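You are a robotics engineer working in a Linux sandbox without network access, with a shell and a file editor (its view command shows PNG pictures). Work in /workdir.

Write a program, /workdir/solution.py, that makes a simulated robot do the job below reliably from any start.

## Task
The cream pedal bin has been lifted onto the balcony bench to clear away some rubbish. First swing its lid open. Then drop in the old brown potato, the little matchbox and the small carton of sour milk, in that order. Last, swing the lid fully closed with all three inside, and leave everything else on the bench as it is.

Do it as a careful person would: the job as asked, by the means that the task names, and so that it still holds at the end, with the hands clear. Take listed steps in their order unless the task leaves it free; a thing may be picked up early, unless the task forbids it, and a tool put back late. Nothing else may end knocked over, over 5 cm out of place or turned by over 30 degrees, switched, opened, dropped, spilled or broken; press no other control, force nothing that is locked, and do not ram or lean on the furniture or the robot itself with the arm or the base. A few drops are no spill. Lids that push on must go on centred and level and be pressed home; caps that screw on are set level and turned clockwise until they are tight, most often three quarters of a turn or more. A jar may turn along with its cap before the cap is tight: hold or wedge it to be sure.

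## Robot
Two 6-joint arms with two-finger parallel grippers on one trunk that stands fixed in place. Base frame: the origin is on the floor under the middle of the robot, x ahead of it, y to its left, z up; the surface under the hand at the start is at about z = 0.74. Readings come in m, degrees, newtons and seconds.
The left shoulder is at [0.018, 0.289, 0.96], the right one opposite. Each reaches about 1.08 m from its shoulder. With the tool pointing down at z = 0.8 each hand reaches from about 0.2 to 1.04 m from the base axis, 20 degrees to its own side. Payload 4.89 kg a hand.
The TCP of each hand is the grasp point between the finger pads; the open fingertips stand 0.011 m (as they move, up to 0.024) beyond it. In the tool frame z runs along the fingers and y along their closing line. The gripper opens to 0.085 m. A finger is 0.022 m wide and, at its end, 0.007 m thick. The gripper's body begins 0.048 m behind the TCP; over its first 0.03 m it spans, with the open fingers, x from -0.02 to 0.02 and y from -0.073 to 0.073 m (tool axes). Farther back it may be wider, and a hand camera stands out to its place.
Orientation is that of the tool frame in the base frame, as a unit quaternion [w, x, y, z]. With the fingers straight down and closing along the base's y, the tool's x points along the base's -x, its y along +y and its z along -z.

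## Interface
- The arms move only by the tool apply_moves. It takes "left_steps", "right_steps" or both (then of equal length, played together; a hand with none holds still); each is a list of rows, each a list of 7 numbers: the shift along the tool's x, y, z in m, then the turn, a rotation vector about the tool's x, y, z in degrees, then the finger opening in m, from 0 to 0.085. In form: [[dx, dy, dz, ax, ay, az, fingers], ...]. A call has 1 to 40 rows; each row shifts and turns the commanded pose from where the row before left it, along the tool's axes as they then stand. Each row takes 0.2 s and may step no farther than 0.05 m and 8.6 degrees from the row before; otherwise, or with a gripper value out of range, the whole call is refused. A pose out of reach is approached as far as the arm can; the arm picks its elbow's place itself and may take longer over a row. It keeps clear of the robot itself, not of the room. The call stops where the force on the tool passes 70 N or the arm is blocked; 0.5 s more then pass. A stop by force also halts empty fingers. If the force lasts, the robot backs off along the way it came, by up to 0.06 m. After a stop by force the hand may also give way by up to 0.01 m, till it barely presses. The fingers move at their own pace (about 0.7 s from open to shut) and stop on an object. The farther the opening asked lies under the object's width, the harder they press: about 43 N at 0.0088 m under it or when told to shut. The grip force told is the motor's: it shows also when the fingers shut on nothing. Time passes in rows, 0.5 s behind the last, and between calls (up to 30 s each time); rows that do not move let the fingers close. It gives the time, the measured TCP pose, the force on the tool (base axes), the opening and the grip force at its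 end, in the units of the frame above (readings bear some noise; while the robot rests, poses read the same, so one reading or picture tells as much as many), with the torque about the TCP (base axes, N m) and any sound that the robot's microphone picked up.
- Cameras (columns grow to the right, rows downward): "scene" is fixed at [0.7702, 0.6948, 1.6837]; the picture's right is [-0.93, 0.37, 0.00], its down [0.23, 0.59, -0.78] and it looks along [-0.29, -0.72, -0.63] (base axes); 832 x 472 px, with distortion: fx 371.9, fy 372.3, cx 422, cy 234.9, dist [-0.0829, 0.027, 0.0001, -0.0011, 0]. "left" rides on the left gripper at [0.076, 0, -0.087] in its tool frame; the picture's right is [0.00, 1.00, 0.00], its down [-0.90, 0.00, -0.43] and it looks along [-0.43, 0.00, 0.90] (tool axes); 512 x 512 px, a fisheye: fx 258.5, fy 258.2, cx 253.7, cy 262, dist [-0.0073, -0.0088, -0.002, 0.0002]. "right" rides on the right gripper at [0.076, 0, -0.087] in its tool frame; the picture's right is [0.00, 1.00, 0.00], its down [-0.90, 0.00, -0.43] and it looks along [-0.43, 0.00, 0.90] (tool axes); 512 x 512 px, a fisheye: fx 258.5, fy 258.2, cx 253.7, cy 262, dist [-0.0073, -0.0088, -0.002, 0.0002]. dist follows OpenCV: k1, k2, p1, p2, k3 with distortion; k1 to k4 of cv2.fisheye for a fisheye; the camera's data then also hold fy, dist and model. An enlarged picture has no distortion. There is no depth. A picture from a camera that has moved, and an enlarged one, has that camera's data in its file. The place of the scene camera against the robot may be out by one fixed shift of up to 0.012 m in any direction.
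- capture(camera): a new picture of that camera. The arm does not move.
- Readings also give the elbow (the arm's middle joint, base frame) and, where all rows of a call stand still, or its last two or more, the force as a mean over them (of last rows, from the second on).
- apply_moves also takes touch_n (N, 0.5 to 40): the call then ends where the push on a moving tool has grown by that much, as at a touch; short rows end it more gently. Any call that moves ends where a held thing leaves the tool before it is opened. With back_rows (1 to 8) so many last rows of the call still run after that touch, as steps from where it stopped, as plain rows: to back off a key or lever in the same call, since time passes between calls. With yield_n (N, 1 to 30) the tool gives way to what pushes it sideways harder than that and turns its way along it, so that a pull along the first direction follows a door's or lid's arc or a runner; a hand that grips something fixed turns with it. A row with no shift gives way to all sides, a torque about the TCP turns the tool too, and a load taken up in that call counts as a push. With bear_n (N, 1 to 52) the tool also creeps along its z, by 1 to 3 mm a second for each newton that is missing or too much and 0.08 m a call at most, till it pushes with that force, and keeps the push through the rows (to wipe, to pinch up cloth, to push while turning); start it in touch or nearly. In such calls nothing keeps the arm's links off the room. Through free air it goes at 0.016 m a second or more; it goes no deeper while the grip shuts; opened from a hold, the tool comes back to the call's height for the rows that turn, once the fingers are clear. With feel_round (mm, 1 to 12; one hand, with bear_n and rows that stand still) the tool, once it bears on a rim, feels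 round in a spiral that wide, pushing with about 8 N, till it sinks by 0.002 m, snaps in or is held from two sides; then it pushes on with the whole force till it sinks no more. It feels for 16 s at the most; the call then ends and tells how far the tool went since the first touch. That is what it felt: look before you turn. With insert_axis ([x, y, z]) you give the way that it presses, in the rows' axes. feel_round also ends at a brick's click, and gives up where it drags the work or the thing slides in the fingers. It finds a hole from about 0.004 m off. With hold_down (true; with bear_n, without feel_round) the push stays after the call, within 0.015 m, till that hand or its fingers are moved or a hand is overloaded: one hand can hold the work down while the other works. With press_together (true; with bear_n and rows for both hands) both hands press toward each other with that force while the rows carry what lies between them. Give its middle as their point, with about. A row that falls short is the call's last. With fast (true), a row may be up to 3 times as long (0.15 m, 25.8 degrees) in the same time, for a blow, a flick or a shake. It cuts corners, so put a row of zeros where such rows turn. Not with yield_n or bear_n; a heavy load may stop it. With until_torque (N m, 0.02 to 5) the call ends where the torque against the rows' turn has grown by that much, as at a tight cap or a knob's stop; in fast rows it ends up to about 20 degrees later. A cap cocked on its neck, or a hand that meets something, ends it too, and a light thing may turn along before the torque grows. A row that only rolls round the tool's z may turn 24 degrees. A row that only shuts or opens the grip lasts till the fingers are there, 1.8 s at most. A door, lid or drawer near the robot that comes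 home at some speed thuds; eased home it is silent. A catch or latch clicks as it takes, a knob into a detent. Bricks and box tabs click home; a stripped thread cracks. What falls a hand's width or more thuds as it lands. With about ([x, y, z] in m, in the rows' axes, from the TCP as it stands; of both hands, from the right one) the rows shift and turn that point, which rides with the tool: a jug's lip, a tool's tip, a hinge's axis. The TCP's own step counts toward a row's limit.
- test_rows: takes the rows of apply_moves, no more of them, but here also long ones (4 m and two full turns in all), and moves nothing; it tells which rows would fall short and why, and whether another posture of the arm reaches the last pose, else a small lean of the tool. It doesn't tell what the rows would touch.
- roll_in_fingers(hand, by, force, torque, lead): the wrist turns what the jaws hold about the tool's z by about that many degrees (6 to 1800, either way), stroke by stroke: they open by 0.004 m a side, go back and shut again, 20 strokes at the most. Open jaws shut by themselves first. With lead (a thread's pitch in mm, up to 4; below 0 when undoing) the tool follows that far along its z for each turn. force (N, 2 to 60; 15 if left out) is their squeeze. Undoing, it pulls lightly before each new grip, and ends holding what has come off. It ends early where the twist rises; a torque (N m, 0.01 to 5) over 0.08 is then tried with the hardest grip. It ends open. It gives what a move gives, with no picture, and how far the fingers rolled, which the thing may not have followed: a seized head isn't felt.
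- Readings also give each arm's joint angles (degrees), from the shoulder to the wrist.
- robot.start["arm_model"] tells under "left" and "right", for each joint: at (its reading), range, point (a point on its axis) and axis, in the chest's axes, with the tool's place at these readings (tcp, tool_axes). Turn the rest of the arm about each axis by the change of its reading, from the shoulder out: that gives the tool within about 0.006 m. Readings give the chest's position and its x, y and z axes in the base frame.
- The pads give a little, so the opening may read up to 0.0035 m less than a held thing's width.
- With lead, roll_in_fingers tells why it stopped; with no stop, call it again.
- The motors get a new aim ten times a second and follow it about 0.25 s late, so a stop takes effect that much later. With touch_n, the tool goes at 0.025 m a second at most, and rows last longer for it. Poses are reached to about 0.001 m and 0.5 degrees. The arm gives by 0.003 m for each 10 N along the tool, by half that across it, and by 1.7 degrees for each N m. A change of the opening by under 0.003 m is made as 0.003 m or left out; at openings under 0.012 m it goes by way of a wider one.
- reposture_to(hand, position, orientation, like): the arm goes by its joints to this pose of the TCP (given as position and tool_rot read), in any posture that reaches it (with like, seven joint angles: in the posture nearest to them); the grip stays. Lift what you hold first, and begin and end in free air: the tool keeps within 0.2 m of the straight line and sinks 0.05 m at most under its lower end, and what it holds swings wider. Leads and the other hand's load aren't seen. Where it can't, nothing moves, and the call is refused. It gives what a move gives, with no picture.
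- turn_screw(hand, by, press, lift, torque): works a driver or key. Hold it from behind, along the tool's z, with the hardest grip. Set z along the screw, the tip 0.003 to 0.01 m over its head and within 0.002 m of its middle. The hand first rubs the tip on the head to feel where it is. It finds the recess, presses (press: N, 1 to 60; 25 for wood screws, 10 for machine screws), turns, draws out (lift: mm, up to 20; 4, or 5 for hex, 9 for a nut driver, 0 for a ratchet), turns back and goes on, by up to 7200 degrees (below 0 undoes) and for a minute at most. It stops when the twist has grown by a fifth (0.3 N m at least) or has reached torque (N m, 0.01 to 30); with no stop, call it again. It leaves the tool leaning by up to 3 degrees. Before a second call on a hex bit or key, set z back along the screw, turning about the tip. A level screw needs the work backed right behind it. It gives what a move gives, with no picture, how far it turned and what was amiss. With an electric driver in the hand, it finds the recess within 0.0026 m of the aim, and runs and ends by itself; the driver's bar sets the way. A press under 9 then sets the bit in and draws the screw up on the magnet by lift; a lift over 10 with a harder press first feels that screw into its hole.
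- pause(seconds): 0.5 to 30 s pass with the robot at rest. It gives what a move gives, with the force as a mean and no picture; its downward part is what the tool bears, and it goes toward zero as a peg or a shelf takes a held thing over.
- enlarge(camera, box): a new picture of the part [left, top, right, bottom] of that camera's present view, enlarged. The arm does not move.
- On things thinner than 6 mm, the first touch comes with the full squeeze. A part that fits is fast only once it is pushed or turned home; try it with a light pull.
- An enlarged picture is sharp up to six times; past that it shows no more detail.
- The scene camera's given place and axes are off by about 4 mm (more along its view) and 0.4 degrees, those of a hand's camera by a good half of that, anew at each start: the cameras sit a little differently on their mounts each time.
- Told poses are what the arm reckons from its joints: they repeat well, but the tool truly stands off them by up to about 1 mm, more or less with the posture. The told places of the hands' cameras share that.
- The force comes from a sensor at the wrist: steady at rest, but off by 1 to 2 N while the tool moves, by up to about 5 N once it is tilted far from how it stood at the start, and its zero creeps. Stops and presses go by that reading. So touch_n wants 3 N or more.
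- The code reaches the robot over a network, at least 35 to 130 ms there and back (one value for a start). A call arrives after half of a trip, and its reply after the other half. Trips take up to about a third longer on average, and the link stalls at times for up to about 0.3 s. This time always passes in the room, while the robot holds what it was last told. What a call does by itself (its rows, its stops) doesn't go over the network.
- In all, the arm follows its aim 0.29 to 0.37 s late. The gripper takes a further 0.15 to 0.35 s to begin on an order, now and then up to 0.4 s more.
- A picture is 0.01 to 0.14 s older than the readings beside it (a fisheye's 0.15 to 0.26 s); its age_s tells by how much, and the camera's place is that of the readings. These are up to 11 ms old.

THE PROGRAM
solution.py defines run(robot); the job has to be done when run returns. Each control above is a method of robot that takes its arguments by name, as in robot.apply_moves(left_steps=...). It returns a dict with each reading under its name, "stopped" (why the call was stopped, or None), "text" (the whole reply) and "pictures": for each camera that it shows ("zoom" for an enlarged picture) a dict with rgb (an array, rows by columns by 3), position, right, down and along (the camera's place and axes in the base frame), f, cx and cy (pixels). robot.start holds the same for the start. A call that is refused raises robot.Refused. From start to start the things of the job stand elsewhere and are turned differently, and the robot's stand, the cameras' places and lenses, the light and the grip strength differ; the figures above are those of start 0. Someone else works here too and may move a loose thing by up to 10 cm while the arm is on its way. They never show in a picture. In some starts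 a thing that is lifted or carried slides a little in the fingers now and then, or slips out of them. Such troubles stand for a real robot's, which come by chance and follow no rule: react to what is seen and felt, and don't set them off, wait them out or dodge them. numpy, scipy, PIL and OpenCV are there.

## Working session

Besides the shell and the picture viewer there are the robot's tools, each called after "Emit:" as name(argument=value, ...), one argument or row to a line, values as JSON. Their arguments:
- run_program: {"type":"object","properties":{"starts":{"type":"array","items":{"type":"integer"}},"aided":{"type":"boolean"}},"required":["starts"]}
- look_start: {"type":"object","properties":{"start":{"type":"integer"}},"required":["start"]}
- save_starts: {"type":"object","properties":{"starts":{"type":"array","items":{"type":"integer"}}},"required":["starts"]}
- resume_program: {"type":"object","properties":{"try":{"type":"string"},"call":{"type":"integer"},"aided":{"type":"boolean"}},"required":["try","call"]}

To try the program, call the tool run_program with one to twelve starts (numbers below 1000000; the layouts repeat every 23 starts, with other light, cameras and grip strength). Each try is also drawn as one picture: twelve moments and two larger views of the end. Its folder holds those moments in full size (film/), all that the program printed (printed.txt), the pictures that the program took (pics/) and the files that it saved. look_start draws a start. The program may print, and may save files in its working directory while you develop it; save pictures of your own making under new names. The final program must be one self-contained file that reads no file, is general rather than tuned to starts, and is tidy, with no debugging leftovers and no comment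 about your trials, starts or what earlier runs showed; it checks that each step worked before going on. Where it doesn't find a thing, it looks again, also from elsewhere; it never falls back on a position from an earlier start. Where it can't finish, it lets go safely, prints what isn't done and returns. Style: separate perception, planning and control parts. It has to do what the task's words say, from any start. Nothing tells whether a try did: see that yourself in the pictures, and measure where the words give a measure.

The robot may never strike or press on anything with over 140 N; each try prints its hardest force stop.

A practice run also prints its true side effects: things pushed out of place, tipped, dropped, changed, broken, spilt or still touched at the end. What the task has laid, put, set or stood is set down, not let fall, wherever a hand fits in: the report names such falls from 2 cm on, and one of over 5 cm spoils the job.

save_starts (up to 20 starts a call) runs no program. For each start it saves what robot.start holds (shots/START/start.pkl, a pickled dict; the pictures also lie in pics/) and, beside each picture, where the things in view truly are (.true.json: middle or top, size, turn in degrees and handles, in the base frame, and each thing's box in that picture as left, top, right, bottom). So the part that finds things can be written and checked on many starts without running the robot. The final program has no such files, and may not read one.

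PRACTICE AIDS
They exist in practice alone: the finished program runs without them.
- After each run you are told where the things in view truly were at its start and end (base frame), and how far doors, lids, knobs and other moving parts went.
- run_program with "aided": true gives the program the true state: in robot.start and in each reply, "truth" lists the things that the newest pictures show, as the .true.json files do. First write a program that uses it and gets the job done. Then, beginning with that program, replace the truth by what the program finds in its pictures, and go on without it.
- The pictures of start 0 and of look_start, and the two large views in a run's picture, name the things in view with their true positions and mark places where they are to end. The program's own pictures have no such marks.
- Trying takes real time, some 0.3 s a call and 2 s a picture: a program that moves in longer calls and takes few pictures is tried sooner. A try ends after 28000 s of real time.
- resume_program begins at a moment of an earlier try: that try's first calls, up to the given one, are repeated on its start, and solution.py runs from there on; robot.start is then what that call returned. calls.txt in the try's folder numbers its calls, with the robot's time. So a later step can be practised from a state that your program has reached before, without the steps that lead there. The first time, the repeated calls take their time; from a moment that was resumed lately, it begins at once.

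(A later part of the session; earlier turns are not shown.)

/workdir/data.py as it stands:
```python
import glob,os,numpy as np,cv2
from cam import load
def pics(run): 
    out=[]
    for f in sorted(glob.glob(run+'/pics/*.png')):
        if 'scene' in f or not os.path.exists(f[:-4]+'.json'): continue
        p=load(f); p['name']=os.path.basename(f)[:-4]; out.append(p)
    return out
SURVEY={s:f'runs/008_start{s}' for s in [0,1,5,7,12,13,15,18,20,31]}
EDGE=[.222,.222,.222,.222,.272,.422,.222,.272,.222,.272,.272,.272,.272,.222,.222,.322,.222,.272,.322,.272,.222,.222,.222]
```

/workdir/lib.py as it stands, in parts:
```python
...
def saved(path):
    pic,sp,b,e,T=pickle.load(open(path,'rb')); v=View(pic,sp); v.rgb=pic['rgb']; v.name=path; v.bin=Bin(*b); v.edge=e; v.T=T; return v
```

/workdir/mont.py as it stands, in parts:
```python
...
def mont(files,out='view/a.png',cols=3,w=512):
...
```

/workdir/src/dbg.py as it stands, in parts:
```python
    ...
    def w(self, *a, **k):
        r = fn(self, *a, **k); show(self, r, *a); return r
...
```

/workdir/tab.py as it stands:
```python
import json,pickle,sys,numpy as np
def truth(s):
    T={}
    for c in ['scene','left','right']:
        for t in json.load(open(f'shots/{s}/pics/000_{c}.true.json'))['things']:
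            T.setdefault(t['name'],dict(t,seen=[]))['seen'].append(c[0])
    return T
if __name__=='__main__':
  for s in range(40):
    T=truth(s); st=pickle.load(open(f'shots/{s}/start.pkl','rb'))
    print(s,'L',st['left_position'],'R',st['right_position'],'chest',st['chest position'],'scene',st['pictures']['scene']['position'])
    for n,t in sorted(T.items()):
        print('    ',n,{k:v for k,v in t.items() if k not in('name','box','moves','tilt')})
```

```bash
cd /workdir && cat src/p2_plan.py
```

```text
# ======================================================================================
# Planning: kinematics, clearances, routes, grasps and the lid's swing
# ======================================================================================

class Kinematics:
    """Closed-form model of one arm, elbow up. The left arm mirrors the right one."""

    UPPER, FORE, SIDE, WRIST, TOOL = 0.425, 0.392, 0.134, 0.100, 0.242
    LOW = np.array([-120.0, -60.0, 12.0, -58.0, 14.0, -168.0])
    HIGH = np.array([120.0, 100.0, 155.0, 265.0, 166.0, 168.0])

    def __init__(self, side, start):
        self.mirror = np.array([1.0, 1.0 if side == "right" else -1.0, 1.0])
        base = np.add(start["chest position"], start["arm_model"][side]["point"][0])
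        self.shoulder = base * self.mirror

    def _flip(self, rot):
        return rot * self.mirror[:, None] * self.mirror[None, :]

    def joints(self, position, rot):
        """Joint angles (..., 6) for TCP poses; NaN where a pose is out of reach."""
        rot = self._flip(np.asarray(rot))
        z = rot[..., 2]
        w = np.asarray(position) * self.mirror - self.TOOL * z - self.shoulder
        z, x = np.broadcast_to(z, w.shape), np.broadcast_to(rot[..., 0], w.shape)
        with np.errstate(invalid="ignore", divide="ignore"):
            pan = np.arctan2(w[..., 1], w[..., 0]) - np.arcsin(self.SIDE / np.hypot(w[..., 0], w[..., 1]))
            ahead = heading(np.degrees(pan))
            swivel = np.arccos(np.clip(np.sum(z * np.cross(Z, ahead), -1), -1, 1))
            pitch = np.arctan2(-np.sum(z * ahead, -1), -z[..., 2])
            link = ahead * np.cos(pitch)[..., None] - Z * np.sin(pitch)[..., None]
            roll = np.arctan2(np.sum(x * np.cross(link, z), -1), -np.sum(x * link, -1))
            w = w - self.WRIST * link
            out, up = np.sum(w * ahead, -1), w[..., 2]
            bend = np.arccos((out ** 2 + up ** 2 - self.UPPER ** 2 - self.FORE ** 2) / (2 * self.UPPER * self.FORE))
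            lean = np.arctan2(out, up) - np.arctan2(self.FORE * np.sin(bend), self.UPPER + self.FORE * np.cos(bend))
        return np.degrees(np.stack([pan, lean, bend, lean + bend - pitch, swivel, roll], -1))

    def slack(self, q):
        """Degrees left to the nearest joint limit; negative where there is no such posture."""
        return np.nan_to_num(np.minimum(q - self.LOW, self.HIGH - q).min(-1), nan=-1.0)

    def _chain(self, q):
        _, lean, bend, wrist, swivel, roll = np.moveaxis(np.radians(q)[..., None], -2, 0)
        ahead = heading(q[..., 0])
        side = np.cross(Z, ahead)
        elbow = self.shoulder + self.UPPER * (np.sin(lean) * ahead + np.cos(lean) * Z)
        fore = elbow + self.FORE * (np.sin(lean + bend) * ahead + np.cos(lean + bend) * Z)
        pitch = lean + bend - wrist
        link = np.cos(pitch) * ahead - np.sin(pitch) * Z
        z = np.cos(swivel) * side - np.sin(swivel) * (np.sin(pitch) * ahead + np.cos(pitch) * Z)
        x = np.sin(roll) * np.cross(link, z) - np.cos(roll) * link
        centre = fore + self.SIDE * side + self.WRIST * link
        return side, elbow, fore, link, centre, np.stack([x, np.cross(z, x), z], -1)

    def pose(self, q):
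        *_, centre, rot = self._chain(q)
        return (centre + self.TOOL * rot[..., 2]) * self.mirror, self._flip(rot)

    def links(self, q):
        """Spheres (centres, radii) round the upper arm, the forearm and the wrist."""
        side, elbow, fore, link, centre, rot = self._chain(q)
        shoulder = np.broadcast_to(self.shoulder, elbow.shape)

        def spheres(*capsules):
            centres = [a + (b - a) * t for a, b, _, n in capsules for t in np.linspace(0, 1, n)]
            radii = [r for _, _, r, n in capsules for _ in range(n)]
            return np.stack(centres, -2) * self.mirror, np.array(radii)

        return (spheres((shoulder - 0.10 * Z, shoulder + 0.02 * Z, 0.07, 2),
                        (shoulder + 0.15 * side, elbow + 0.15 * side, 0.062, 8),
                        (elbow + 0.02 * side, elbow + 0.09 * side, 0.062, 2)),
                spheres((elbow + 0.007 * side, fore + 0.007 * side, 0.048, 10)),
                spheres((fore - 0.02 * side, fore + 0.09 * side, 0.046, 3),
                        (centre - 0.12 * link, centre - 0.04 * link, 0.046, 3),
                        (centre - 0.02 * rot[..., 2], centre + 0.09 * rot[..., 2], 0.045, 4)))


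def fingertip_reach(opening):
    """How far the fingertips stand beyond the TCP at an opening."""
    return 0.024 - 0.013 * (opening / JAWS_OPEN) ** 2.4


def finger_spheres(opening):
    """Rows x, y, z, radius in the tool frame, round the two pads."""
    tip, half = fingertip_reach(opening), opening / 2
    return np.array([(x, s * (half + r), z, r) for s in (-1, 1) for x in (-0.006, 0.006)
                     for z, r in ((tip - 0.005, 0.005), (tip - 0.016, 0.006), (tip - 0.029, 0.008))])


def gripper_spheres(opening):
    """Rows x, y, z, radius in the tool frame, round linkage, body, camera and back box."""
    half = opening / 2
    linkage = [(0, s * y, z, r) for s in (-1, 1)
               for y, z, r in ((half + 0.012, -0.032, 0.017), (0.028 + 0.65 * half, -0.056, 0.021),
                               (0.040 + 0.33 * half, -0.080, 0.022))]
    return np.array(linkage + [(0, 0, -0.070, 0.028), (0, 0, -0.105, 0.042), (0, 0, -0.135, 0.042),
                               (0.082, 0, -0.102, 0.024), (0.055, 0, -0.117, 0.014),
                               (-0.042, 0, -0.095, 0.022), (-0.042, 0, -0.118, 0.022)])


def placed(spheres, position, rot):
    return position[..., None, :] + spheres[:, :3] @ np.swapaxes(rot, -1, -2), spheres[:, 3]


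def joined(*groups):
    return np.concatenate([g[0] for g in groups], -2), np.concatenate([g[1] for g in groups])


def sphere_gap(a, b):
    """Least gap between two groups of spheres."""
    (p, p_radii), (q, q_radii) = ((np.float32(centres), np.float32(radii)) for centres, radii in (a, b))
    square = np.sum(p ** 2, -1)[..., :, None] + np.sum(q ** 2, -1)[..., None, :] - 2 * p @ np.swapaxes(q, -1, -2)
    return ((np.sqrt(np.abs(square)) - q_radii).min(-1) - p_radii).min(-1)


def solid_distance(*overshoots):
    """Signed distance to a solid, from how far a point lies past each of its faces."""
    outside = np.sqrt(sum(np.maximum(over, 0) ** 2 for over in overshoots))
    return outside + np.minimum(reduce(np.maximum, overshoots), 0)


def bin_distance(pedal_bin, points, lid_angle=None):
    """Distance from points (..., n, 3) to the bin's wall, pedal, hinge, lid and tab."""
    front = heading(pedal_bin.facing)
    u, v, h = np.moveaxis((points - pedal_bin.foot) @ np.stack([front, np.cross(Z, front), Z], -1), -1, 0)
    r, rim = np.hypot(u, v), RIM_Z - BENCH_Z
    a, b, c = np.moveaxis((points - pedal_bin.hinge) @ pedal_bin.lid_axes(lid_angle), -1, 0)
    lid_r = np.hypot(a - LID_RADIUS, b)
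    return np.minimum.reduce([
        solid_distance(np.maximum(r - BIN_RADIUS, BIN_INNER_RADIUS - r), h - rim),
        solid_distance(np.abs(u - 0.15) - 0.03, np.abs(v) - 0.045, h - 0.05),
        solid_distance(np.abs(u + 0.128) - 0.01, np.abs(v) - 0.04, np.abs(h - rim) - 0.02),
        np.maximum(solid_distance(lid_r - LID_RADIUS, np.maximum(-c - 0.004, c - LID_HEIGHT)),
                   (lid_r - LID_RADIUS + c - 0.008) / np.sqrt(2)),
        solid_distance(np.abs(a - LID_RADIUS - TAB_REACH + 0.015) - 0.015, np.abs(b) - TAB_HALF_WIDTH,
                       np.abs(c - TAB_ABOVE_HINGE) - 0.003)])


def room_distance(edge, points):
    """Distance to the wall, the window, the laundry pole, what hangs from it, and the robot's own mast."""
    x, y, z = np.moveaxis(points, -1, 0)
    return np.minimum.reduce([
        solid_distance(edge + WALL_BEHIND_EDGE - x, z - SILL_Z),
        edge + WINDOW_BEHIND_EDGE - x,
        np.hypot(x - edge - POLE_BEHIND_EDGE, z - POLE_Z) - 0.03,
        solid_distance(HANGER_FROM_Y - y, np.abs(x - edge - POLE_BEHIND_EDGE) - 0.2, HANGER_Z - z),
        solid_distance(np.hypot(x + 0.08, y) - 0.06, z - 1.5),
        np.linalg.norm(points - (-0.05, 0.0, 1.53), axis=-1) - 0.14,
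        1.85 - z])


@dataclass
class Planner:
    """Clearances and routes for one arm, as the world stands now."""
    arm: Kinematics
    edge: float                 # x of the bench's front edge
    bin: Bin
    clutter: object             # function: points -> distance to the things on the bench
    other_arm: tuple            # spheres
    opening: float = JAWS_OPEN
    load: np.ndarray = None     # spheres of what the hand holds, in the tool frame

    def clearance(self, q, lid_angle=None, fingers_touch=None):
        """Least gap (m) at postures q. `fingers_touch` ("lid", "bench") exempts the pads from that."""
        usable = self.arm.slack(q) >= 0
        lid_angle = np.broadcast_to(self.bin.lid if lid_angle is None else lid_angle, usable.shape)[usable]
        q, gaps = q[usable], np.full(usable.shape, -1.0)
        gaps[usable] = np.concatenate([[]] + [self._gaps(q[i:i + 150], lid_angle[i:i + 150], fingers_touch)
                                              for i in range(0, len(q), 150)])
        return gaps

    def _gaps(self, q, lid_angle, fingers_touch):
        position, rot = self.arm.pose(q)
        upper, fore, wrist = self.arm.links(q)
        tips = finger_spheres(self.opening)
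        tips = tips if self.load is None else np.vstack([tips, self.load])
        hand = placed(np.vstack([gripper_spheres(self.opening), tips]), position, rot)
        points, radii = whole = joined((upper[0][:, 3:], upper[1][3:]), fore, wrist, hand)
        pads = np.arange(len(radii)) >= len(radii) - len(tips)

        def least(distance, exempt=""):
            return np.where(pads & (exempt == fingers_touch), 1.0, distance - radii).min(-1)

        x, y, z = np.moveaxis(points, -1, 0)
        plate = solid_distance(x - 0.17, np.abs(y) - 0.6, z - 0.81)
        return np.minimum.reduce([
            least(np.minimum(room_distance(self.edge, points), plate)), least(self.clutter(points)),
            least(z - BENCH_Z, "bench"), least(bin_distance(self.bin, points, lid_angle), "lid"),
            sphere_gap(whole, self.other_arm) - 0.03, sphere_gap(joined(wrist, hand), upper) - 0.01,
            sphere_gap(hand, fore) + 0.01])

    def path_clearance(self, q, enough, **options):
        """Least gap so far along paths (n, steps, 6); a path is given up once it has less than `enough`."""
        gaps, so_far = np.empty(q.shape[:2]), np.ones(len(q))
        for step in range(q.shape[1]):
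            alive = so_far > enough
            so_far[alive] = np.minimum(so_far[alive], self.clearance(q[alive, step], **options))
            gaps[:, step] = so_far
        return gaps

    @staticmethod
    def effort(q_a, q_b):
        """Roughly how far (m) the arm's parts travel between postures."""
        return np.linalg.norm(np.radians(q_a - q_b) * (0.7, 0.7, 0.5, 0.3, 0.3, 0.1), axis=-1)

    def _keeps_off_floor(self, q):
        """What the hand holds is carried over the bench."""
        if self.load is None:
            return np.ones(q.shape[:-1], bool)
        return self.arm.pose(q)[0][..., 0] > self.edge + 0.02

    def _waypoints(self, q_start, q_goal, count, rng):
        """Random postures whose tool turns and stands about as at the route's two ends."""
        ends, rots = self.arm.pose(np.array([q_start, q_goal]))
        share = rng.random((count, 1))
        position = ends[0] * (1 - share) + ends[1] * share + rng.normal(0, 0.13, (count, 3)) + 0.05 * Z
        near_end = rng.random(count) < 0.3
        position[near_end] = (ends[rng.integers(2, size=count)] + rng.normal(0, 0.06, (count, 3)))[near_end]
        rot = self.arm.pose(q_start * (1 - share) + q_goal * share)[1]
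        return self.arm.joints(position, Rotation.from_rotvec(rng.normal(0, 0.2, (count, 3))).as_matrix() @ rot)

    def route(self, q_start, q_goal):
        """Postures from start to goal, joined by straight lines in joint space; None if none is found."""
        rng = np.random.default_rng(0)
        ends = np.array([q_start, q_goal])
        end_gaps = self.clearance(ends)
        for margin, count in ((0.04, 250), (0.025, 500), (0.012, 1200)):
            def is_free(a, b):
                q = np.linspace(a, b, 2 + int(self.effort(a, b) / 0.012))
                away = self.effort(q[:, None], ends)
                needed = np.minimum(margin, (end_gaps - 0.003 + 0.1 * away).min(1))
                return np.all((self.clearance(q) >= needed) & (self._keeps_off_floor(q) | (away.min(1) < 0.08)))

            if is_free(q_start, q_goal):
                return ends
            nodes = self._waypoints(q_start, q_goal, count, rng)
            nodes = nodes[self.clearance(nodes) >= margin]
            nodes = np.vstack([ends, nodes[self._keeps_off_floor(nodes)]])
            path = self._search(nodes, is_free)
            if path is not None:
                return nodes[path]
        return None

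    def _search(self, nodes, is_free, budget=500):
        """A* from node 0 to node 1; an edge is checked only when it is about to be used."""
        cost = self.effort(nodes[:, None], nodes[None]) + 0.05
        queue, paths = [(0.0, 0.0, 0, None)], {}
        while queue and budget > 0:
            _, so_far, node, parent = heapq.heappop(queue)
            if node in paths:
                continue
            if parent is not None:
                budget -= 1
                if not is_free(nodes[parent], nodes[node]):
                    continue
            paths[node] = paths.get(parent, []) + [node]
            if node == 1:
                return paths[node]
            for other in {1, *np.argsort(cost[node])[1:16]} - paths.keys():
                total = so_far + cost[node, other]
                heapq.heappush(queue, (total + 1.5 * cost[other, 1], total, other, node))
        return None


CAMERA_ON_TOOL = np.array([0.076, 0.0, -0.087])


def plan_views(planner, eye, target, camera_yaw=180.0, count=1200):
    """(cost, posture), best first, that put the hand's camera near `eye` with `target` in clear view."""
    rng = np.random.default_rng(1)
    spread = rng.choice([0.0, 0.02, 0.05, 0.10], (count, 1))
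    shift = rng.normal(0, 1, (count, 3)) * spread
    sight = unit(target - eye - shift)
    along = unit(sight + rng.normal(0, 1, (count, 3)) * (0.05 + 1.5 * spread))
    yaw = rng.normal(0, 1, count) * rng.choice([10, 60], count)
    rot = tool_axes(along, heading(camera_yaw + yaw))
    q = planner.arm.joints(eye + shift - rot @ CAMERA_ON_TOOL, rot)
    cost = np.linalg.norm(shift, axis=1) + 0.2 * np.linalg.norm(along - sight, axis=1) + 0.0005 * np.abs(yaw)
    usable = (planner.clearance(q) > 0.03) & (planner.arm.slack(q) > 4) & (np.sum(along * sight, 1) > 0.93)
    return [(cost[i], q[i]) for i in np.argsort(cost) if usable[i]]


GRASP_STANDOFF = 0.11           # the hand takes its last look from this far back


@dataclass
class Grasp:
    position: np.ndarray
    rot: np.ndarray
    width: float                # of the item between the pads
    opening: float              # of the jaws on the way in

    @property
    def standoff(self):
        return self.position - GRASP_STANDOFF * self.rot[:, 2]

    def load(self, item):
        """Spheres round the held item, in the tool frame."""
        counts = np.ceil(np.array(item.size) / 0.03).astype(int)
        cell = np.array(item.size) / counts
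        centres = item.centre + ((np.argwhere(np.ones(counts)) + 0.5 - counts / 2) * cell) @ turn(Z, item.yaw).T
        return np.c_[(centres - self.position) @ self.rot, np.full(len(centres), np.linalg.norm(cell) / 2)]


def fingertip_depths(rot, opening):
    """How far the lowest corner of either fingertip lies under the TCP: the higher finger, the lower one."""
    middle = fingertip_reach(opening) * -rot[..., 2, 2] + 0.011 * np.abs(rot[..., 2, 0])
    return middle - opening / 2 * np.abs(rot[..., 2, 1]), middle + (opening / 2 + 0.007) * np.abs(rot[..., 2, 1])


def plan_grasps(planner, item, q_now):
    """Usable grasps as (merit, grasp), the best first."""
    if item.kind.rounded:
        skews, leans = (0, -12, 12, -25, 25, -40, 40), (0, -10, 10, -20, 20)
    else:
        skews, leans = (0, 90), (0, -4, 4, -8, 8, -12, 12, -18, 18)
    tilt, lean, flip = (a.ravel() for a in np.meshgrid(np.arange(-45, 46, 7.5), leans, (-1, 1)))
    found = []
    for skew, play in itertools.product(skews, (0.030, 0.018)):
        across = heading(item.yaw + skew + 90)
        width = np.ptp(item.outline @ across)
        opening = min(width + play, JAWS_OPEN)
        if opening < width + 0.011:
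            continue
        rot = (Rotation.from_rotvec(np.outer(tilt, across), degrees=True).as_matrix()
               @ tool_axes(-Z, flip[:, None] * np.cross(across, Z))
               @ Rotation.from_rotvec(np.outer(lean, X), degrees=True).as_matrix())
        higher_tip, lower_tip = fingertip_depths(rot, width)
        height = np.maximum(max(item.size[2] / 2, item.size[2] - 0.028),
                            np.maximum(lower_tip, fingertip_depths(rot, opening)[1]) + 0.003)
        position = item.centre + (BENCH_Z + height - item.centre[2])[:, None] * Z
        position -= ((height - item.size[2] / 2).clip(0, 0.03) * (item.size[2] < 0.03))[:, None] * rot[..., 2] * (1, 1, 0)
        way_in = position[:, None] - np.linspace(0, GRASP_STANDOFF, 7)[:, None] * rot[:, None, :, 2]
        q = planner.arm.joints(way_in, rot[:, None])
        gap = replace(planner, opening=opening).path_clearance(q, 0.002, fingers_touch="bench")[:, -1]
        slack = planner.arm.slack(q).min(1)
        merit = (np.minimum(gap, 0.015) + 0.0005 * np.minimum(slack, 12) + 0.4 * (opening - width)
                 - 0.00015 * np.abs(tilt) - 0.0006 * np.abs(lean) - 0.004 * planner.effort(q[:, -1], q_now)
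                 - (0.0003 * abs(skew) if item.kind.rounded else 0.15 * (width - min(item.size[:2]))))
        pads_on_item = height - higher_tip < item.size[2] - 0.005
        found += [(merit[i], Grasp(position[i], rot[i], width, opening))
                  for i in np.flatnonzero((gap > 0.002) & (slack > 2) & pads_on_item)]
    return sorted(found, key=lambda entry: -entry[0])


@dataclass
class Drop:
    """A straight way from above the bin down to where the hand lets go."""
    entry: np.ndarray
    release: np.ndarray
    rot: np.ndarray


def plan_drops(planner, q_now, count=1500):
    """Usable drops as (merit, drop), the best first: deep in the bin, upright and with room to spare."""
    rng = np.random.default_rng(2)
    slant = rng.normal(0, 1, (count, 3)) * rng.choice([0.0, 0.1, 0.3, 0.7], (count, 1)) * (1, 1, 0)
    rot = tool_axes(slant - Z, heading(rng.uniform(0, 360, count)))
    descent = slant * rng.choice([1.0, 0.5], (count, 1)) - Z
    centres, radii = placed(planner.load, np.zeros((count, 3)), rot)
    hang = (radii - centres[..., 2]).max(1)
    scatter = rng.normal(0, 1, (count, 3)) * rng.choice([0.004, 0.02], (count, 1)) * (1, 1, 0)
    mouth = planner.bin.foot + (RIM_Z - BENCH_Z) * Z - 0.018 * rot[..., 0] * (1, 1, 0) + scatter
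    above = np.linspace(hang + 0.04, -0.17, 14, axis=1)
    way = mouth[:, None] - above[..., None] * descent[:, None]
    q = planner.arm.joints(way, rot[:, None])
    gap = planner.path_clearance(q, 0.012)
    slack = np.minimum.accumulate(planner.arm.slack(q), axis=1)
    inside = (above < hang[:, None] - 0.04) & (np.linalg.norm((way - planner.bin.foot)[..., :2], axis=-1) < 0.07)
    merit = (4 * np.minimum(gap, 0.024) - 0.3 * above + 0.001 * np.minimum(slack, 12)
             - (0.03 * np.linalg.norm(slant, axis=1) + 0.01 * planner.effort(q[:, 0], q_now))[:, None])
    merit = np.where(inside & (gap > 0.012) & (slack > 3), merit, -np.inf)
    return sorted(((merit[i, k], Drop(way[i, 0], way[i, k], rot[i]))
                   for i, k in enumerate(merit.argmax(1)) if np.isfinite(merit[i, k])), key=lambda entry: -entry[0])


FORK_STANDOFF = 0.05            # the jaws slide on and off the tab over this distance
FORK_SPREAD = 0.024             # and are opened by this much more while they do


def fork_poses(pedal_bin, lid_angle, yaw, tilt, flip, back=0.0):
    """TCP poses with the tab between the fingers (all arguments broadcast).

    The fingers point at the tab from `yaw` degrees beside the lid's middle line and `tilt` degrees
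    above its plane, `back` short of their place; `flip` (+1, -1) chooses the camera's side.
    """
    lid_angle, yaw, tilt, back = np.broadcast_arrays(np.asarray(lid_angle, float), yaw, np.radians(tilt), back)
    level = heading(yaw)
    along = -level * np.cos(tilt)[..., None] - Z * np.sin(tilt)[..., None]
    overlap = 0.012
    clear_of_rim = 2 * LID_RADIUS + 0.005 + overlap * np.abs(level[..., :1]) + 0.011 * np.abs(level[..., 1:2])
    on_tab = clear_of_rim * X + 0.017 * level[..., 1:2] * Y + TAB_ABOVE_HINGE * Z
    tcp = on_tab - along * (fingertip_reach(0.03) - overlap + back)[..., None]
    axes = pedal_bin.lid_axes(lid_angle)
    return pedal_bin.hinge + (axes @ tcp[..., None])[..., 0], axes @ tool_axes(along, flip * np.cross(Z, level))


@dataclass
class Swing:
    """A way to lead the lid by its tab, which lies loosely between the two fingers."""
    shut: np.ndarray            # the fork's yaw and tilt with the lid shut
    open: np.ndarray            # and with the lid open
    flip: int

    @property
    def gap(self):
        """The opening that cages the tab without gripping it."""
        return 0.020 + 0.032 * np.tan(np.radians(max(abs(self.shut[1]), abs(self.open[1]))))

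    def poses(self, pedal_bin, lid_angle, back=0.0):
        share = np.asarray(lid_angle, float)[..., None] / LID_OPEN
        yaw, tilt = np.moveaxis(self.shut * (1 - share) + self.open * share, -1, 0)
        return fork_poses(pedal_bin, lid_angle, yaw, tilt, self.flip, back)


def plan_swings(planner):
    """Usable swings as (merit, swing), the roomiest first."""
    planner = replace(planner, opening=0.055)
    slants = np.array([(yaw, tilt) for yaw in range(-100, 101, 10) for tilt in range(-40, 41, 10)
                       if abs(np.sin(np.radians(tilt)) * np.cos(np.radians(yaw))) < 0.27], float)

    def merit(q, lid_angle):
        gap = planner.clearance(q, lid_angle=lid_angle, fingers_touch="lid").min(-1)
        return np.where(gap > 0.004, np.minimum(gap, 0.025) + 0.0005 * np.minimum(planner.arm.slack(q).min(-1), 15), -1)

    def best_slants(lid_angle, flip, allowed):
        poses = fork_poses(planner.bin, lid_angle, allowed[:, :1], allowed[:, 1:], flip, np.linspace(0, FORK_STANDOFF, 3))
        value = merit(planner.arm.joints(*poses), lid_angle) - 0.00015 * np.abs(allowed[:, 1])
        return [(value[i], allowed[i]) for i in np.argsort(-value)[:40] if value[i] > -0.5]

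    found = []
    arc = np.linspace(0, LID_OPEN, 11)
    for flip in (-1, 1):
        pairs = itertools.product(best_slants(0.0, flip, slants[slants[:, 1] >= 0]), best_slants(LID_OPEN, flip, slants))
        options = [(min(a, b) + 0.2 * max(a, b) - 0.00008 * np.abs(shut - opened).sum(), Swing(shut, opened, flip))
                   for (a, shut), (b, opened) in pairs if abs(shut[0] - opened[0]) <= 70]
        options = sorted(options, key=lambda entry: -entry[0])[:400]
        if options:
            q = planner.arm.joints(*map(np.array, zip(*(swing.poses(planner.bin, arc) for _, swing in options))))
            smooth = np.nan_to_num(np.abs(np.diff(q, axis=1)).max((1, 2)), nan=360) < 30
            found += [(ends + between, swing) for (ends, swing), between, is_smooth
                      in zip(options, merit(q, arc), smooth) if between > 0 and is_smooth]
    return sorted(found, key=lambda entry: -entry[0])




def swing_angles(start, goal):
    """The lid's angle row by row: eased at both ends, and slowest where the lid comes home."""
    share = (1 - np.cos(np.linspace(0, np.pi, 41)[1:])) / 2
    if goal < start:
        share = 1 - (1 - share) ** 1.7
    return start + (goal - start) * share
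```

```bash
cd /workdir && cat src/p3_hand.py src/p4_job.py src/dbg.py
```

```text
# ======================================================================================
# Control: moving the hands
# ======================================================================================

def check(stopped):
    if stopped:
        raise Trouble(stopped)


class Link:
    """The robot together with its latest readings."""

    def __init__(self, robot):
        self.robot = robot
        self.readings = robot.start

    def call(self, control, **arguments):
        reply = getattr(self.robot, control)(**arguments)
        if "left_position" in reply:
            self.readings = reply
        return reply


class Hand:
    """Turns poses in the base frame into rows for one arm."""

    def __init__(self, link, side):
        self.link, self.side = link, side
        self.arm = Kinematics(side, link.robot.start)
        self.parked = self.arm.joints(np.array([0.36, 0.62 if side == "left" else -0.62, 1.25]), tool_axes(-Z, -X))
        self.opening = JAWS_OPEN
        self.load = None

    def reading(self, name):
        return self.link.readings[f"{self.side}_{name}"]

    @property
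    def pose(self):
        w, *xyz = self.reading("tool_rot")
        return np.array(self.reading("position")), Rotation.from_quat([*xyz, w]).as_matrix()

    @property
    def joints(self):
        return self.arm.joints(*self.pose)

    @property
    def spheres(self):
        return self.spheres_at(self.joints)

    def spheres_at(self, q):
        hand = np.vstack([gripper_spheres(self.opening), finger_spheres(self.opening)])
        return joined(*self.arm.links(q), placed(hand, *self.arm.pose(q)))

    def follow(self, positions, rots, **options):
        """Pass through the poses, one row each. Returns why the hand stopped early, or None."""
        position, rot = self.pose
        rows = []
        for next_position, next_rot in zip(positions, rots):
            twist = Rotation.from_matrix(rot.T @ next_rot).as_rotvec(degrees=True)
            shift = next_position - position
            parts = int(max(np.linalg.norm(shift) / 0.048, np.linalg.norm(twist) / 8.4)) + 1
            for _ in range(parts):
                rows.append([*map(float, rot.T @ shift / parts), *map(float, twist / parts), float(self.opening)])
                rot = rot @ Rotation.from_rotvec(twist / parts, degrees=True).as_matrix()
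            position = next_position
        for chunk in np.array_split(np.array(rows), -(-len(rows) // 40)):
            stopped = self.link.call("apply_moves", **{f"{self.side}_steps": chunk.tolist()}, **options)["stopped"]
            if stopped:
                return stopped
        if np.linalg.norm(self.pose[0] - position) > 0.008 or angle_between(self.pose[1], rot) > 3:
            return "the hand fell short of its aim"
        return None

    @staticmethod
    def eased(length):
        """Shares of a move, one a row, that start and end gently; `length` counts full-speed rows."""
        speeds = np.r_[0.3, 0.65, np.ones(max(0, int(np.ceil(length - 1.9)))), 0.65, 0.3]
        return np.cumsum(speeds) / speeds.sum()

    def straight(self, position, rot=None, step=0.03, **options):
        start, start_rot = self.pose
        twist = Rotation.from_matrix(start_rot.T @ (start_rot if rot is None else rot)).as_rotvec()
        share = self.eased(max(np.linalg.norm(position - start) / step, np.degrees(np.linalg.norm(twist)) / 6))[:, None]
        rots = start_rot @ Rotation.from_rotvec(share * twist).as_matrix()
        return self.follow(start + share * (position - start), rots, **options)

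    def along(self, route):
        """Follow a route of postures."""
        step = 0.045 if self.load is None else 0.035
        postures = []
        for a, b in zip(route, route[1:]):
            positions, rots = self.arm.pose(np.linspace(a, b, 11))
            length = 10 * max(np.linalg.norm(np.diff(positions, axis=0), axis=1).max() / step,
                              angle_between(rots[1:], rots[:-1]).max() / 8, np.abs(b - a).max() / 100)
            postures.append(a + self.eased(length)[:, None] * (b - a))
        return self.follow(*self.arm.pose(np.vstack(postures)))

    def set_jaws(self, opening):
        self.opening = opening
        self.link.call("apply_moves", **{f"{self.side}_steps": [[0.0] * 6 + [float(opening)]] * 2})

    @property
    def holding(self):
        return self.reading("grasp_force") > 8 and self.reading("width") > 0.008

    def grip(self, width, squeeze):
        """Shut on a thing of about that width, no harder than needed. Tells whether it is held."""
        self.set_jaws(width - squeeze)
        while not self.holding and self.opening > width - 0.018:
            self.set_jaws(max(self.opening - max(squeeze, 0.004), 0.0))
        return self.holding

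    def picture(self):
        return self.link.call("capture", camera=self.side)["pictures"][self.side]


# ======================================================================================
# Control: the job, step by step
# ======================================================================================

SURVEY_SPOTS = {"right": ((0.02, -0.10), (0.44, -0.22), (0.36, -0.52), (0.02, -0.50)),
                "left": ((0.02, 0.55), (0.44, 0.44), (0.02, 0.18))}      # behind the bench's edge, y
EYE_Z = 1.33


class Job:
    """What is known of the scene, and the steps that change it."""

    def __init__(self, robot):
        self.link = Link(robot)
        self.hands = [Hand(self.link, side) for side in ("right", "left")]
        self.edge = self.bin = self.clutter = None
        self.items = {}

    # ---- moving and looking

    def other(self, hand):
        return self.hands[hand is self.hands[0]]

    def planner(self, hand, taken=(), shrink=0.0):
        """A planner for that hand, with the other one parked."""
        if self.clutter is None:
            def clutter(points):
                return solid_distance(points[..., 2] - 1.14, self.edge + 0.1 - points[..., 0])
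        else:
            standing = [item for item in self.items.values() if item is not None and all(item is not t for t in taken)]
            clutter = self.clutter.distance_function(self.bin, standing, taken, shrink)
        other = self.other(hand)
        return Planner(hand.arm, self.edge, self.bin, clutter, other.spheres_at(other.parked), hand.opening, hand.load)

    def go(self, hand, planner, goal):
        """Take the hand to a posture, after the other one has made room."""
        self.park(self.other(hand))
        self.travel(hand, planner, goal)

    def travel(self, hand, planner, goal):
        planner = replace(planner, other_arm=self.other(hand).spheres, opening=hand.opening, load=hand.load)
        route = planner.route(hand.joints, goal)
        if route is None:
            raise Trouble(f"the {hand.side} hand has no free way")
        check(hand.along(route))

    def park(self, hand):
        if not Planner.effort(hand.joints, hand.parked) < 0.01:
            self.travel(hand, self.planner(hand), hand.parked)

    def view(self, hand):
        view = View(hand.picture(), joined(*(each.spheres for each in self.hands)))
        if self.clutter is not None:
            self.clutter.add(view, self.bin)
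        return view

    def look(self, hands, eye, target, camera_yaw=180.0):
        """A view of the target from near the eye, by whichever of the hands gets there best; or None."""
        options = []
        for hand in hands:
            planner = self.planner(hand)
            options += [(cost + 0.01 * planner.effort(hand.joints, q), hand, planner, q)
                        for cost, q in plan_views(planner, eye, target, camera_yaw)[:3]]
        for _, hand, planner, q in sorted(options, key=lambda option: option[0]):
            try:
                self.go(hand, planner, q)
                return self.view(hand)
            except Trouble:
                continue
        return None

    # ---- finding things

    def get_bearings(self):
        spheres = joined(*(hand.spheres for hand in self.hands))
        views = [View(self.link.readings["pictures"][hand.side], spheres) for hand in self.hands]
        self.edge = find_bench_edge(views)
        self.bin = Bin(*spot_bin(views, self.edge), 0.0)
        return views

    def survey(self, views=()):
        """Look the whole bench over; map the clutter and find the rubbish that is left on it."""
        views = list(views)
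        for hand in self.hands:
            for behind, y in SURVEY_SPOTS[hand.side]:
                view = self.look([hand], np.array([self.edge + behind, y, EYE_Z]),
                                 np.array([self.edge + 0.5 * behind + 0.15, 0.85 * y, BENCH_Z]))
                views += [view] if view else []
        self.clutter = Clutter(self.edge)
        for view in views:
            self.clutter.add(view, self.bin)
        self.items = {kind: find_item(kind, views, self.bin, self.edge) for kind in self.items}
        return views

    def top_views(self):
        """Two views from over the bin, turned against each other so that the camera's errors cancel."""
        eye = self.bin.foot + (EYE_Z - BENCH_Z) * Z
        return [view for yaw in (90, 270) if (view := self.look(self.hands, eye, eye - 0.25 * Z, yaw))]

    def measure_shut_bin(self, side_views=()):
        views = self.top_views()
        self.bin = fit_shut_bin(views, side_views, self.bin)

    # ---- the lid

    def swing_lid(self, goal):
        options = []
        for hand in self.hands:
            planner = self.planner(hand)
            options += [(merit, hand, planner, swing) for merit, swing in plan_swings(planner)[:3]]
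        if not options:
            raise Trouble("no hand can reach the lid's tab")
        _, hand, planner, swing = max(options, key=lambda option: option[0])
        start = self.bin.lid
        hand.set_jaws(swing.gap + FORK_SPREAD)
        self.go(hand, planner, hand.arm.joints(*swing.poses(self.bin, start, FORK_STANDOFF)))
        check(hand.straight(*swing.poses(self.bin, start), step=0.012))
        hand.set_jaws(swing.gap)
        check(hand.follow(*swing.poses(self.bin, swing_angles(start, goal))))
        self.bin = replace(self.bin, lid=min(goal, LID_OPEN - 2))
        hand.set_jaws(swing.gap + FORK_SPREAD)
        check(hand.straight(*swing.poses(self.bin, goal, FORK_STANDOFF), step=0.02))

    # ---- the rubbish

    def choose_grasp(self, item):
        """The best hand and grasp from which the item can also be brought into the bin."""
        for shrink in (0.0, 0.008):
            options = []
            for hand in self.hands:
                planner = self.planner(hand, [item], shrink)
                grasps = plan_grasps(planner, item, hand.joints)
                for merit, grasp in grasps[:40:13]:
                    loaded = replace(planner, opening=grasp.opening, load=grasp.load(item))
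                    drops = plan_drops(loaded, hand.arm.joints(grasp.standoff, grasp.rot))
                    if drops:
                        options.append((merit + 0.1 * drops[0][0], hand, planner, grasp))
                        break
            if options:
                return max(options, key=lambda option: option[0])[1:]
        raise Trouble(f"no hand can take the {item.kind.name} to the bin")

    def pick_up(self, kind):
        for _ in range(5):
            item = self.items[kind]
            if item is None:
                raise Trouble(f"the {kind.name} is not to be seen")
            hand, planner, grasp = self.choose_grasp(item)
            hand.set_jaws(grasp.opening)
            self.go(hand, planner, hand.arm.joints(grasp.standoff, grasp.rot))
            seen = self.items[kind] = find_item(kind, [self.view(hand)], self.bin, self.edge)
            if seen is not None and seen.lies_like(item):
                break
        else:
            raise Trouble(f"the {kind.name} does not keep still")
        grasp = replace(grasp, position=grasp.position + seen.centre - item.centre)
        check(hand.straight(grasp.standoff, grasp.rot))
        check(hand.straight(grasp.position, grasp.rot, step=0.005, touch_n=5))
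        if not hand.grip(grasp.width, kind.squeeze):
            raise Trouble(f"the fingers missed the {kind.name}")
        hand.load = grasp.load(seen)
        self.items[kind] = None
        check(hand.straight(grasp.standoff, step=0.02))
        return hand, seen

    def drop_in(self, hand, item):
        planner = self.planner(hand, [item])
        release_opening = min(hand.reading("width") + 0.025, JAWS_OPEN)
        drops = plan_drops(replace(planner, opening=release_opening), hand.joints)
        drop = drops[0][1]
        self.go(hand, planner, hand.arm.joints(drop.entry, drop.rot))
        check(hand.straight(drop.release, drop.rot, step=0.02))
        hand.load = None
        hand.set_jaws(release_opening)
        check(hand.straight(drop.entry, drop.rot))

    def do(self):
        self.items = dict.fromkeys(RUBBISH)
        views = self.survey(self.get_bearings())
        self.measure_shut_bin(views)
        self.swing_lid(LID_OPEN)
        self.top_views()
        for kind in RUBBISH:
            self.drop_in(*self.pick_up(kind))
            self.look(self.hands, self.bin.foot + (EYE_Z - BENCH_Z) * Z, self.bin.foot)
        self.swing_lid(0.0)
        self.top_views()
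        for hand in self.hands:
            self.park(hand)


def run(robot):
    Job(robot).do()


# ---- development logging (not part of the final program)
import time, pickle, traceback
_T = {}
_N = {'potato': 'potato', 'matchbox': 'matches box', 'milk carton': 'milk box'}
def _f(v): return np.round(np.asarray(v, float), 3).tolist()
_call = Link.call
def _logged(self, control, **a):
    r = _call(self, control, **a)
    for t in r.get('truth') or []: _T[t['name']] = t
    if control == 'capture': self.pic = r['pictures'][a['camera']]
    self.n = getattr(self, 'n', 0) + 1
    heard = [l for l in r['text'].split('\n') if 'heard' in l.lower() or 'sound' in l.lower()]
    if r.get('stopped') or heard: print('   #%d' % self.n, r.get('stopped'), heard)
    return r
Link.call = _logged
def _wrap(cls, name, show):
    fn = getattr(cls, name)
    def w(self, *a, **k):
        r = fn(self, *a, **k); show(self, r, *a); return r
    setattr(cls, name, w)
def _item_err(it):
    if it is None: return None
    t = _T.get(_N[it.kind.name])
    e = (np.round(1e3 * (it.centre - t['centre'])).tolist(), round((it.yaw - t['yaw'] + 90) % 180 - 90)) if t else ''
    return it.kind.name[:6], _f(it.centre), round(float(it.yaw)), 'm%.2f' % it.match, e
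_find = find_item
def find_item(*a, **k):
    r = _find(*a, **k); print('  find', a[0].name, len(a[1]), _item_err(r)); return r
def _bin(job, r, *a):
    b, l = _T.get('pedal bin'), _T.get('pedal bin lid')
    print('bin #%d' % job.link.n, _f([job.bin.x, job.bin.y, job.bin.facing, job.bin.lid]), b and (b['centre'][:2], b['yaw'] - 90), l and l['now'])
for _n in ('measure_shut_bin', 'measure_open_bin', 'swing_lid'):
    if hasattr(Job, _n): _wrap(Job, _n, _bin)
_wrap(Job, 'choose_grasp', lambda j, r, *a: print('  grasp #%d' % j.link.n, r[0].side, 'tilt %.0f w %.3f o %.3f' % (np.degrees(np.arccos(-r[2].rot[2, 2])), r[2].width, r[2].opening)))
_wrap(Hand, 'grip', lambda h, r, *a: print('  grip #%d' % h.link.n, r, 'ask %.4f' % h.opening, h.reading('width'), h.reading('grasp_force')))
_view = Job.view
def _saved(self, hand):
    v = _view(self, hand)
    pickle.dump((self.link.pic, joined(*(e.spheres for e in self.hands)), tuple(vars(self.bin).values()), self.edge, dict(_T)), open('view_%03d.pkl' % self.link.n, 'wb'))
    return v
Job.view = _saved
_run = run
def run(robot):
    for t in robot.start.get('truth') or []: _T[t['name']] = t
    t0 = time.process_time()
    try: _run(robot)
    except Exception: print(traceback.format_exc()[-900:])
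    print('cpu %.0f' % (time.process_time() - t0))
```

```bash
cd /workdir && cat lib.py t14.py && ls runs && ls runs/010_start2 runs/010_start2/pics && cat runs/010_start2/printed.txt && cat mont.py
```

```text
import numpy as np, cv2, glob, pickle, json, time
exec(open('src/p0_head.py').read()+open('src/p1_see.py').read()+open('src/p2_plan.py').read())
import cam
from data import pics, SURVEY, EDGE
from tab import truth
from mont import mont
def tool_of(p):
    C=np.array([p['right'],p['down'],p['along']]).T
    c=np.array([[0,1,0],[-0.903,0,-0.4297],[-0.4297,0,0.903]]).T
    R=C@c.T; return np.array(p['position'])-R@CAMERA_ON_TOOL,R
def spheres_of(side,st,pose,opening=.085):
    arm=Kinematics(side,st); q=arm.joints(*pose)
    hand=placed(np.vstack([gripper_spheres(opening),finger_spheres(opening)]),*pose)
    return joined(*arm.links(q),hand) if np.isfinite(q).all() else hand
def start_views(s):
    st=cam.start(s); P={k:st['pictures'][k] for k in ('left','right')}
    sp=joined(*[spheres_of(k,st,tool_of(P[k])) for k in P]); out=[]
    for k in P: v=View(P[k],sp); v.rgb=P[k]['rgb']; v.name=k; out.append(v)
    return out
def survey_views(s):
    st=cam.start(s); out=start_views(s)
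    for p in pics(SURVEY[s])[2:]:
        side=p['name'].split('_')[1]; o='left' if side=='right' else 'right'
        sp=joined(spheres_of(side,st,tool_of(p)),spheres_of(o,st,(np.array([.36,.62 if o=='left' else -.62,1.25]),tool_axes(-Z,-X))))
        v=View(p,sp); v.rgb=p['rgb']; v.name=p['name']; out.append(v)
    return out
def true_bin(s):
    b=truth(s)['pedal bin']; return Bin(*b['centre'][:2],b['yaw']-90)
def overlay(v,m):
    im=v.rgb[...,::-1].astype(np.float32)*(0.35+0.65*v.usable[...,None])
    im[...,0]+=m*v.usable*150; return np.clip(im,0,255).astype(np.uint8)
def saved(path):
    pic,sp,b,e,T=pickle.load(open(path,'rb')); v=View(pic,sp); v.rgb=pic['rgb']; v.name=path; v.bin=Bin(*b); v.edge=e; v.T=T; return v
from lib import *
for s in SURVEY:
    V=survey_views(s); B=true_bin(s)
    v=min(V,key=lambda v:np.linalg.norm(v.eye-B.foot-.6*Z))
    b=fit_bin([v],V,replace(B,x=B.x+.07,y=B.y-.07)); print(s,b and np.round([1e3*(b.x-B.x),1e3*(b.y-B.y),(b.facing-B.facing+180)%360-180,b.lid],1))
W=[saved('runs/010_start2/view_%03d.pkl'%n) for n in (31,34,47,60)]
t=time.time()
for vs in ([W[0],W[1]],[W[2]],[W[3]],[W[0]]): print(fit_bin(vs,[],replace(W[0].bin,x=.6)),time.time()-t)
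C=[bin_contents(v,v.bin) for v in W]
print([something_added(a,b) for a,b in zip(C,C[1:])],something_added(C[1],C[0]))
003_start2
004_start2
005_start0
005_start13
005_start14
006_start0
006_start1
006_start12
006_start13
006_start15
006_start17
006_start18
006_start20
006_start22
006_start31
006_start5
006_start7
007_start0
007_start1
007_start12
007_start13
007_start15
007_start18
007_start20
007_start31
007_start5
007_start7
008_start0
008_start1
008_start12
008_start13
008_start15
008_start18
008_start20
008_start31
008_start5
008_start7
009_start2
010_start2
runs/010_start2:
calls.txt
film
film.png
pics
printed.txt
solution.py
view_003.pkl
view_005.pkl
view_007.pkl
view_009.pkl
view_012.pkl
view_014.pkl
view_016.pkl
view_018.pkl
view_020.pkl
view_031.pkl
view_034.pkl
view_037.pkl
view_047.pkl
view_050.pkl
view_060.pkl
view_063.pkl

runs/010_start2/pics:
000_left.json
000_left.png
000_right.json
000_right.png
000_scene.json
000_scene.png
004_right.json
004_right.png
007_right.json
007_right.png
009_right.json
009_right.png
012_right.json
012_right.png
015_left.json
015_left.png
018_left.json
018_left.png
021_left.json
021_left.png
024_left.json
024_left.png
027_left.json
027_left.png
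043_right.json
043_right.png
048_left.json
048_left.png
052_left.json
052_left.png
065_left.json
065_left.png
069_left.json
069_left.png
082_left.json
082_left.png
085_left.json
085_left.png
  find potato 9 ('potato', [0.368, 0.0, 0.766], 48, 'm0.80', ([-5.0, -3.0, 0.0], -11))
  find matchbox 9 ('matchb', [0.401, 0.266, 0.748], 33, 'm0.76', ([-2.0, -1.0, 0.0], 1))
  find milk carton 9 ('milk c', [0.478, -0.272, 0.795], 45, 'm0.92', ([-5.0, -3.0, 0.0], 2))
bin #20 [0.652, 0.069, 176.0, 0.0] ([0.653, 0.069], -184.0) -0.0
bin #29 [0.652, 0.069, 176.0, 92.0] ([0.653, 0.069], -184.0) 94.0
  grasp #34 left tilt 0 w 0.058 o 0.085
  find potato 1 ('potato', [0.369, -0.001, 0.766], 48, 'm0.89', ([-4.0, -4.0, 0.0], -11))
  grip #40 True ask 0.0460 0.0571 30.2
   #44 None ['heard: thud']
  grasp #47 left tilt 0 w 0.036 o 0.066
  find matchbox 1 ('matchb', [0.402, 0.266, 0.748], 33, 'm0.84', ([-1.0, -1.0, 0.0], 1))
  grip #53 True ask 0.0320 0.0355 9.8
  grasp #60 left tilt 0 w 0.040 o 0.070
  find milk carton 1 ('milk c', [0.481, -0.271, 0.795], 42, 'm0.99', ([-2.0, -2.0, 0.0], -1))
  grip #66 True ask 0.0360 0.0393 8.2
   #68 stopped in row 24 (left hand): the held thing left the tool; the commanded pose is now the measured one ['heard: thud']
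Traceback (most recent call last):
  File "solution.py", line 1314, in run
    try: _run(robot)
         ~~~~^^^^^^^
  File "solution.py", line 1266, in run
    Job(robot).do()
    ~~~~~~~~~~~~~^^
  File "solution.py", line 1257, in do
    self.drop_in(*self.pick_up(kind))
    ~~~~~~~~~~~~^^^^^^^^^^^^^^^^^^^^^
  File "solution.py", line 1244, in drop_in
    self.go(hand, planner, hand.arm.joints(drop.entry, drop.rot))
    ~~~~~~~^^^^^^^^^^^^^^^^^^^^^^^^^^^^^^^^^^^^^^^^^^^^^^^^^^^^^^
  File "solution.py", line 1111, in go
    self.travel(hand, planner, goal)
    ~~~~~~~~~~~^^^^^^^^^^^^^^^^^^^^^
  File "solution.py", line 1118, in travel
    check(hand.along(route))
    ~~~~~^^^^^^^^^^^^^^^^^^^
  File "solution.py", line 964, in check
    raise Trouble(stopped)
<run_path>.Trouble: stopped in row 24 (left hand): the held thing left the tool; the commanded pose is now the measured one

cpu 39
import sys,cv2,numpy as np,os
def mont(files,out='view/a.png',cols=3,w=512):
    ims=[]
    for f in files:
        im=cv2.imread(f) if isinstance(f,str) else f
        im=cv2.resize(im,(w,int(im.shape[0]*w/im.shape[1])),interpolation=cv2.INTER_AREA if im.shape[1]>w else cv2.INTER_CUBIC)
        if isinstance(f,str): cv2.putText(im,os.path.basename(f),(5,15),0,.5,(0,255,255),1)
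        ims.append(im)
    H=max(i.shape[0] for i in ims); ims=[np.pad(i,((0,H-i.shape[0]),(0,0),(0,0))) for i in ims]
    while len(ims)%cols: ims.append(np.zeros_like(ims[0]))
    cv2.imwrite(out,np.vstack([np.hstack(ims[i:i+cols]) for i in range(0,len(ims),cols)]))
if __name__=='__main__': mont(sys.argv[3:],cols=int(sys.argv[1]),w=int(sys.argv[2]))
```

```bash
cd /workdir && python3 - <<'E'
from lib import *
W=[saved('runs/010_start2/view_%03d.pkl'%n) for n in (31,34,47,60)]
mont([w.rgb[...,::-1].copy() for w in W],cols=2,w=512)
E
```

```text
(no output)
```

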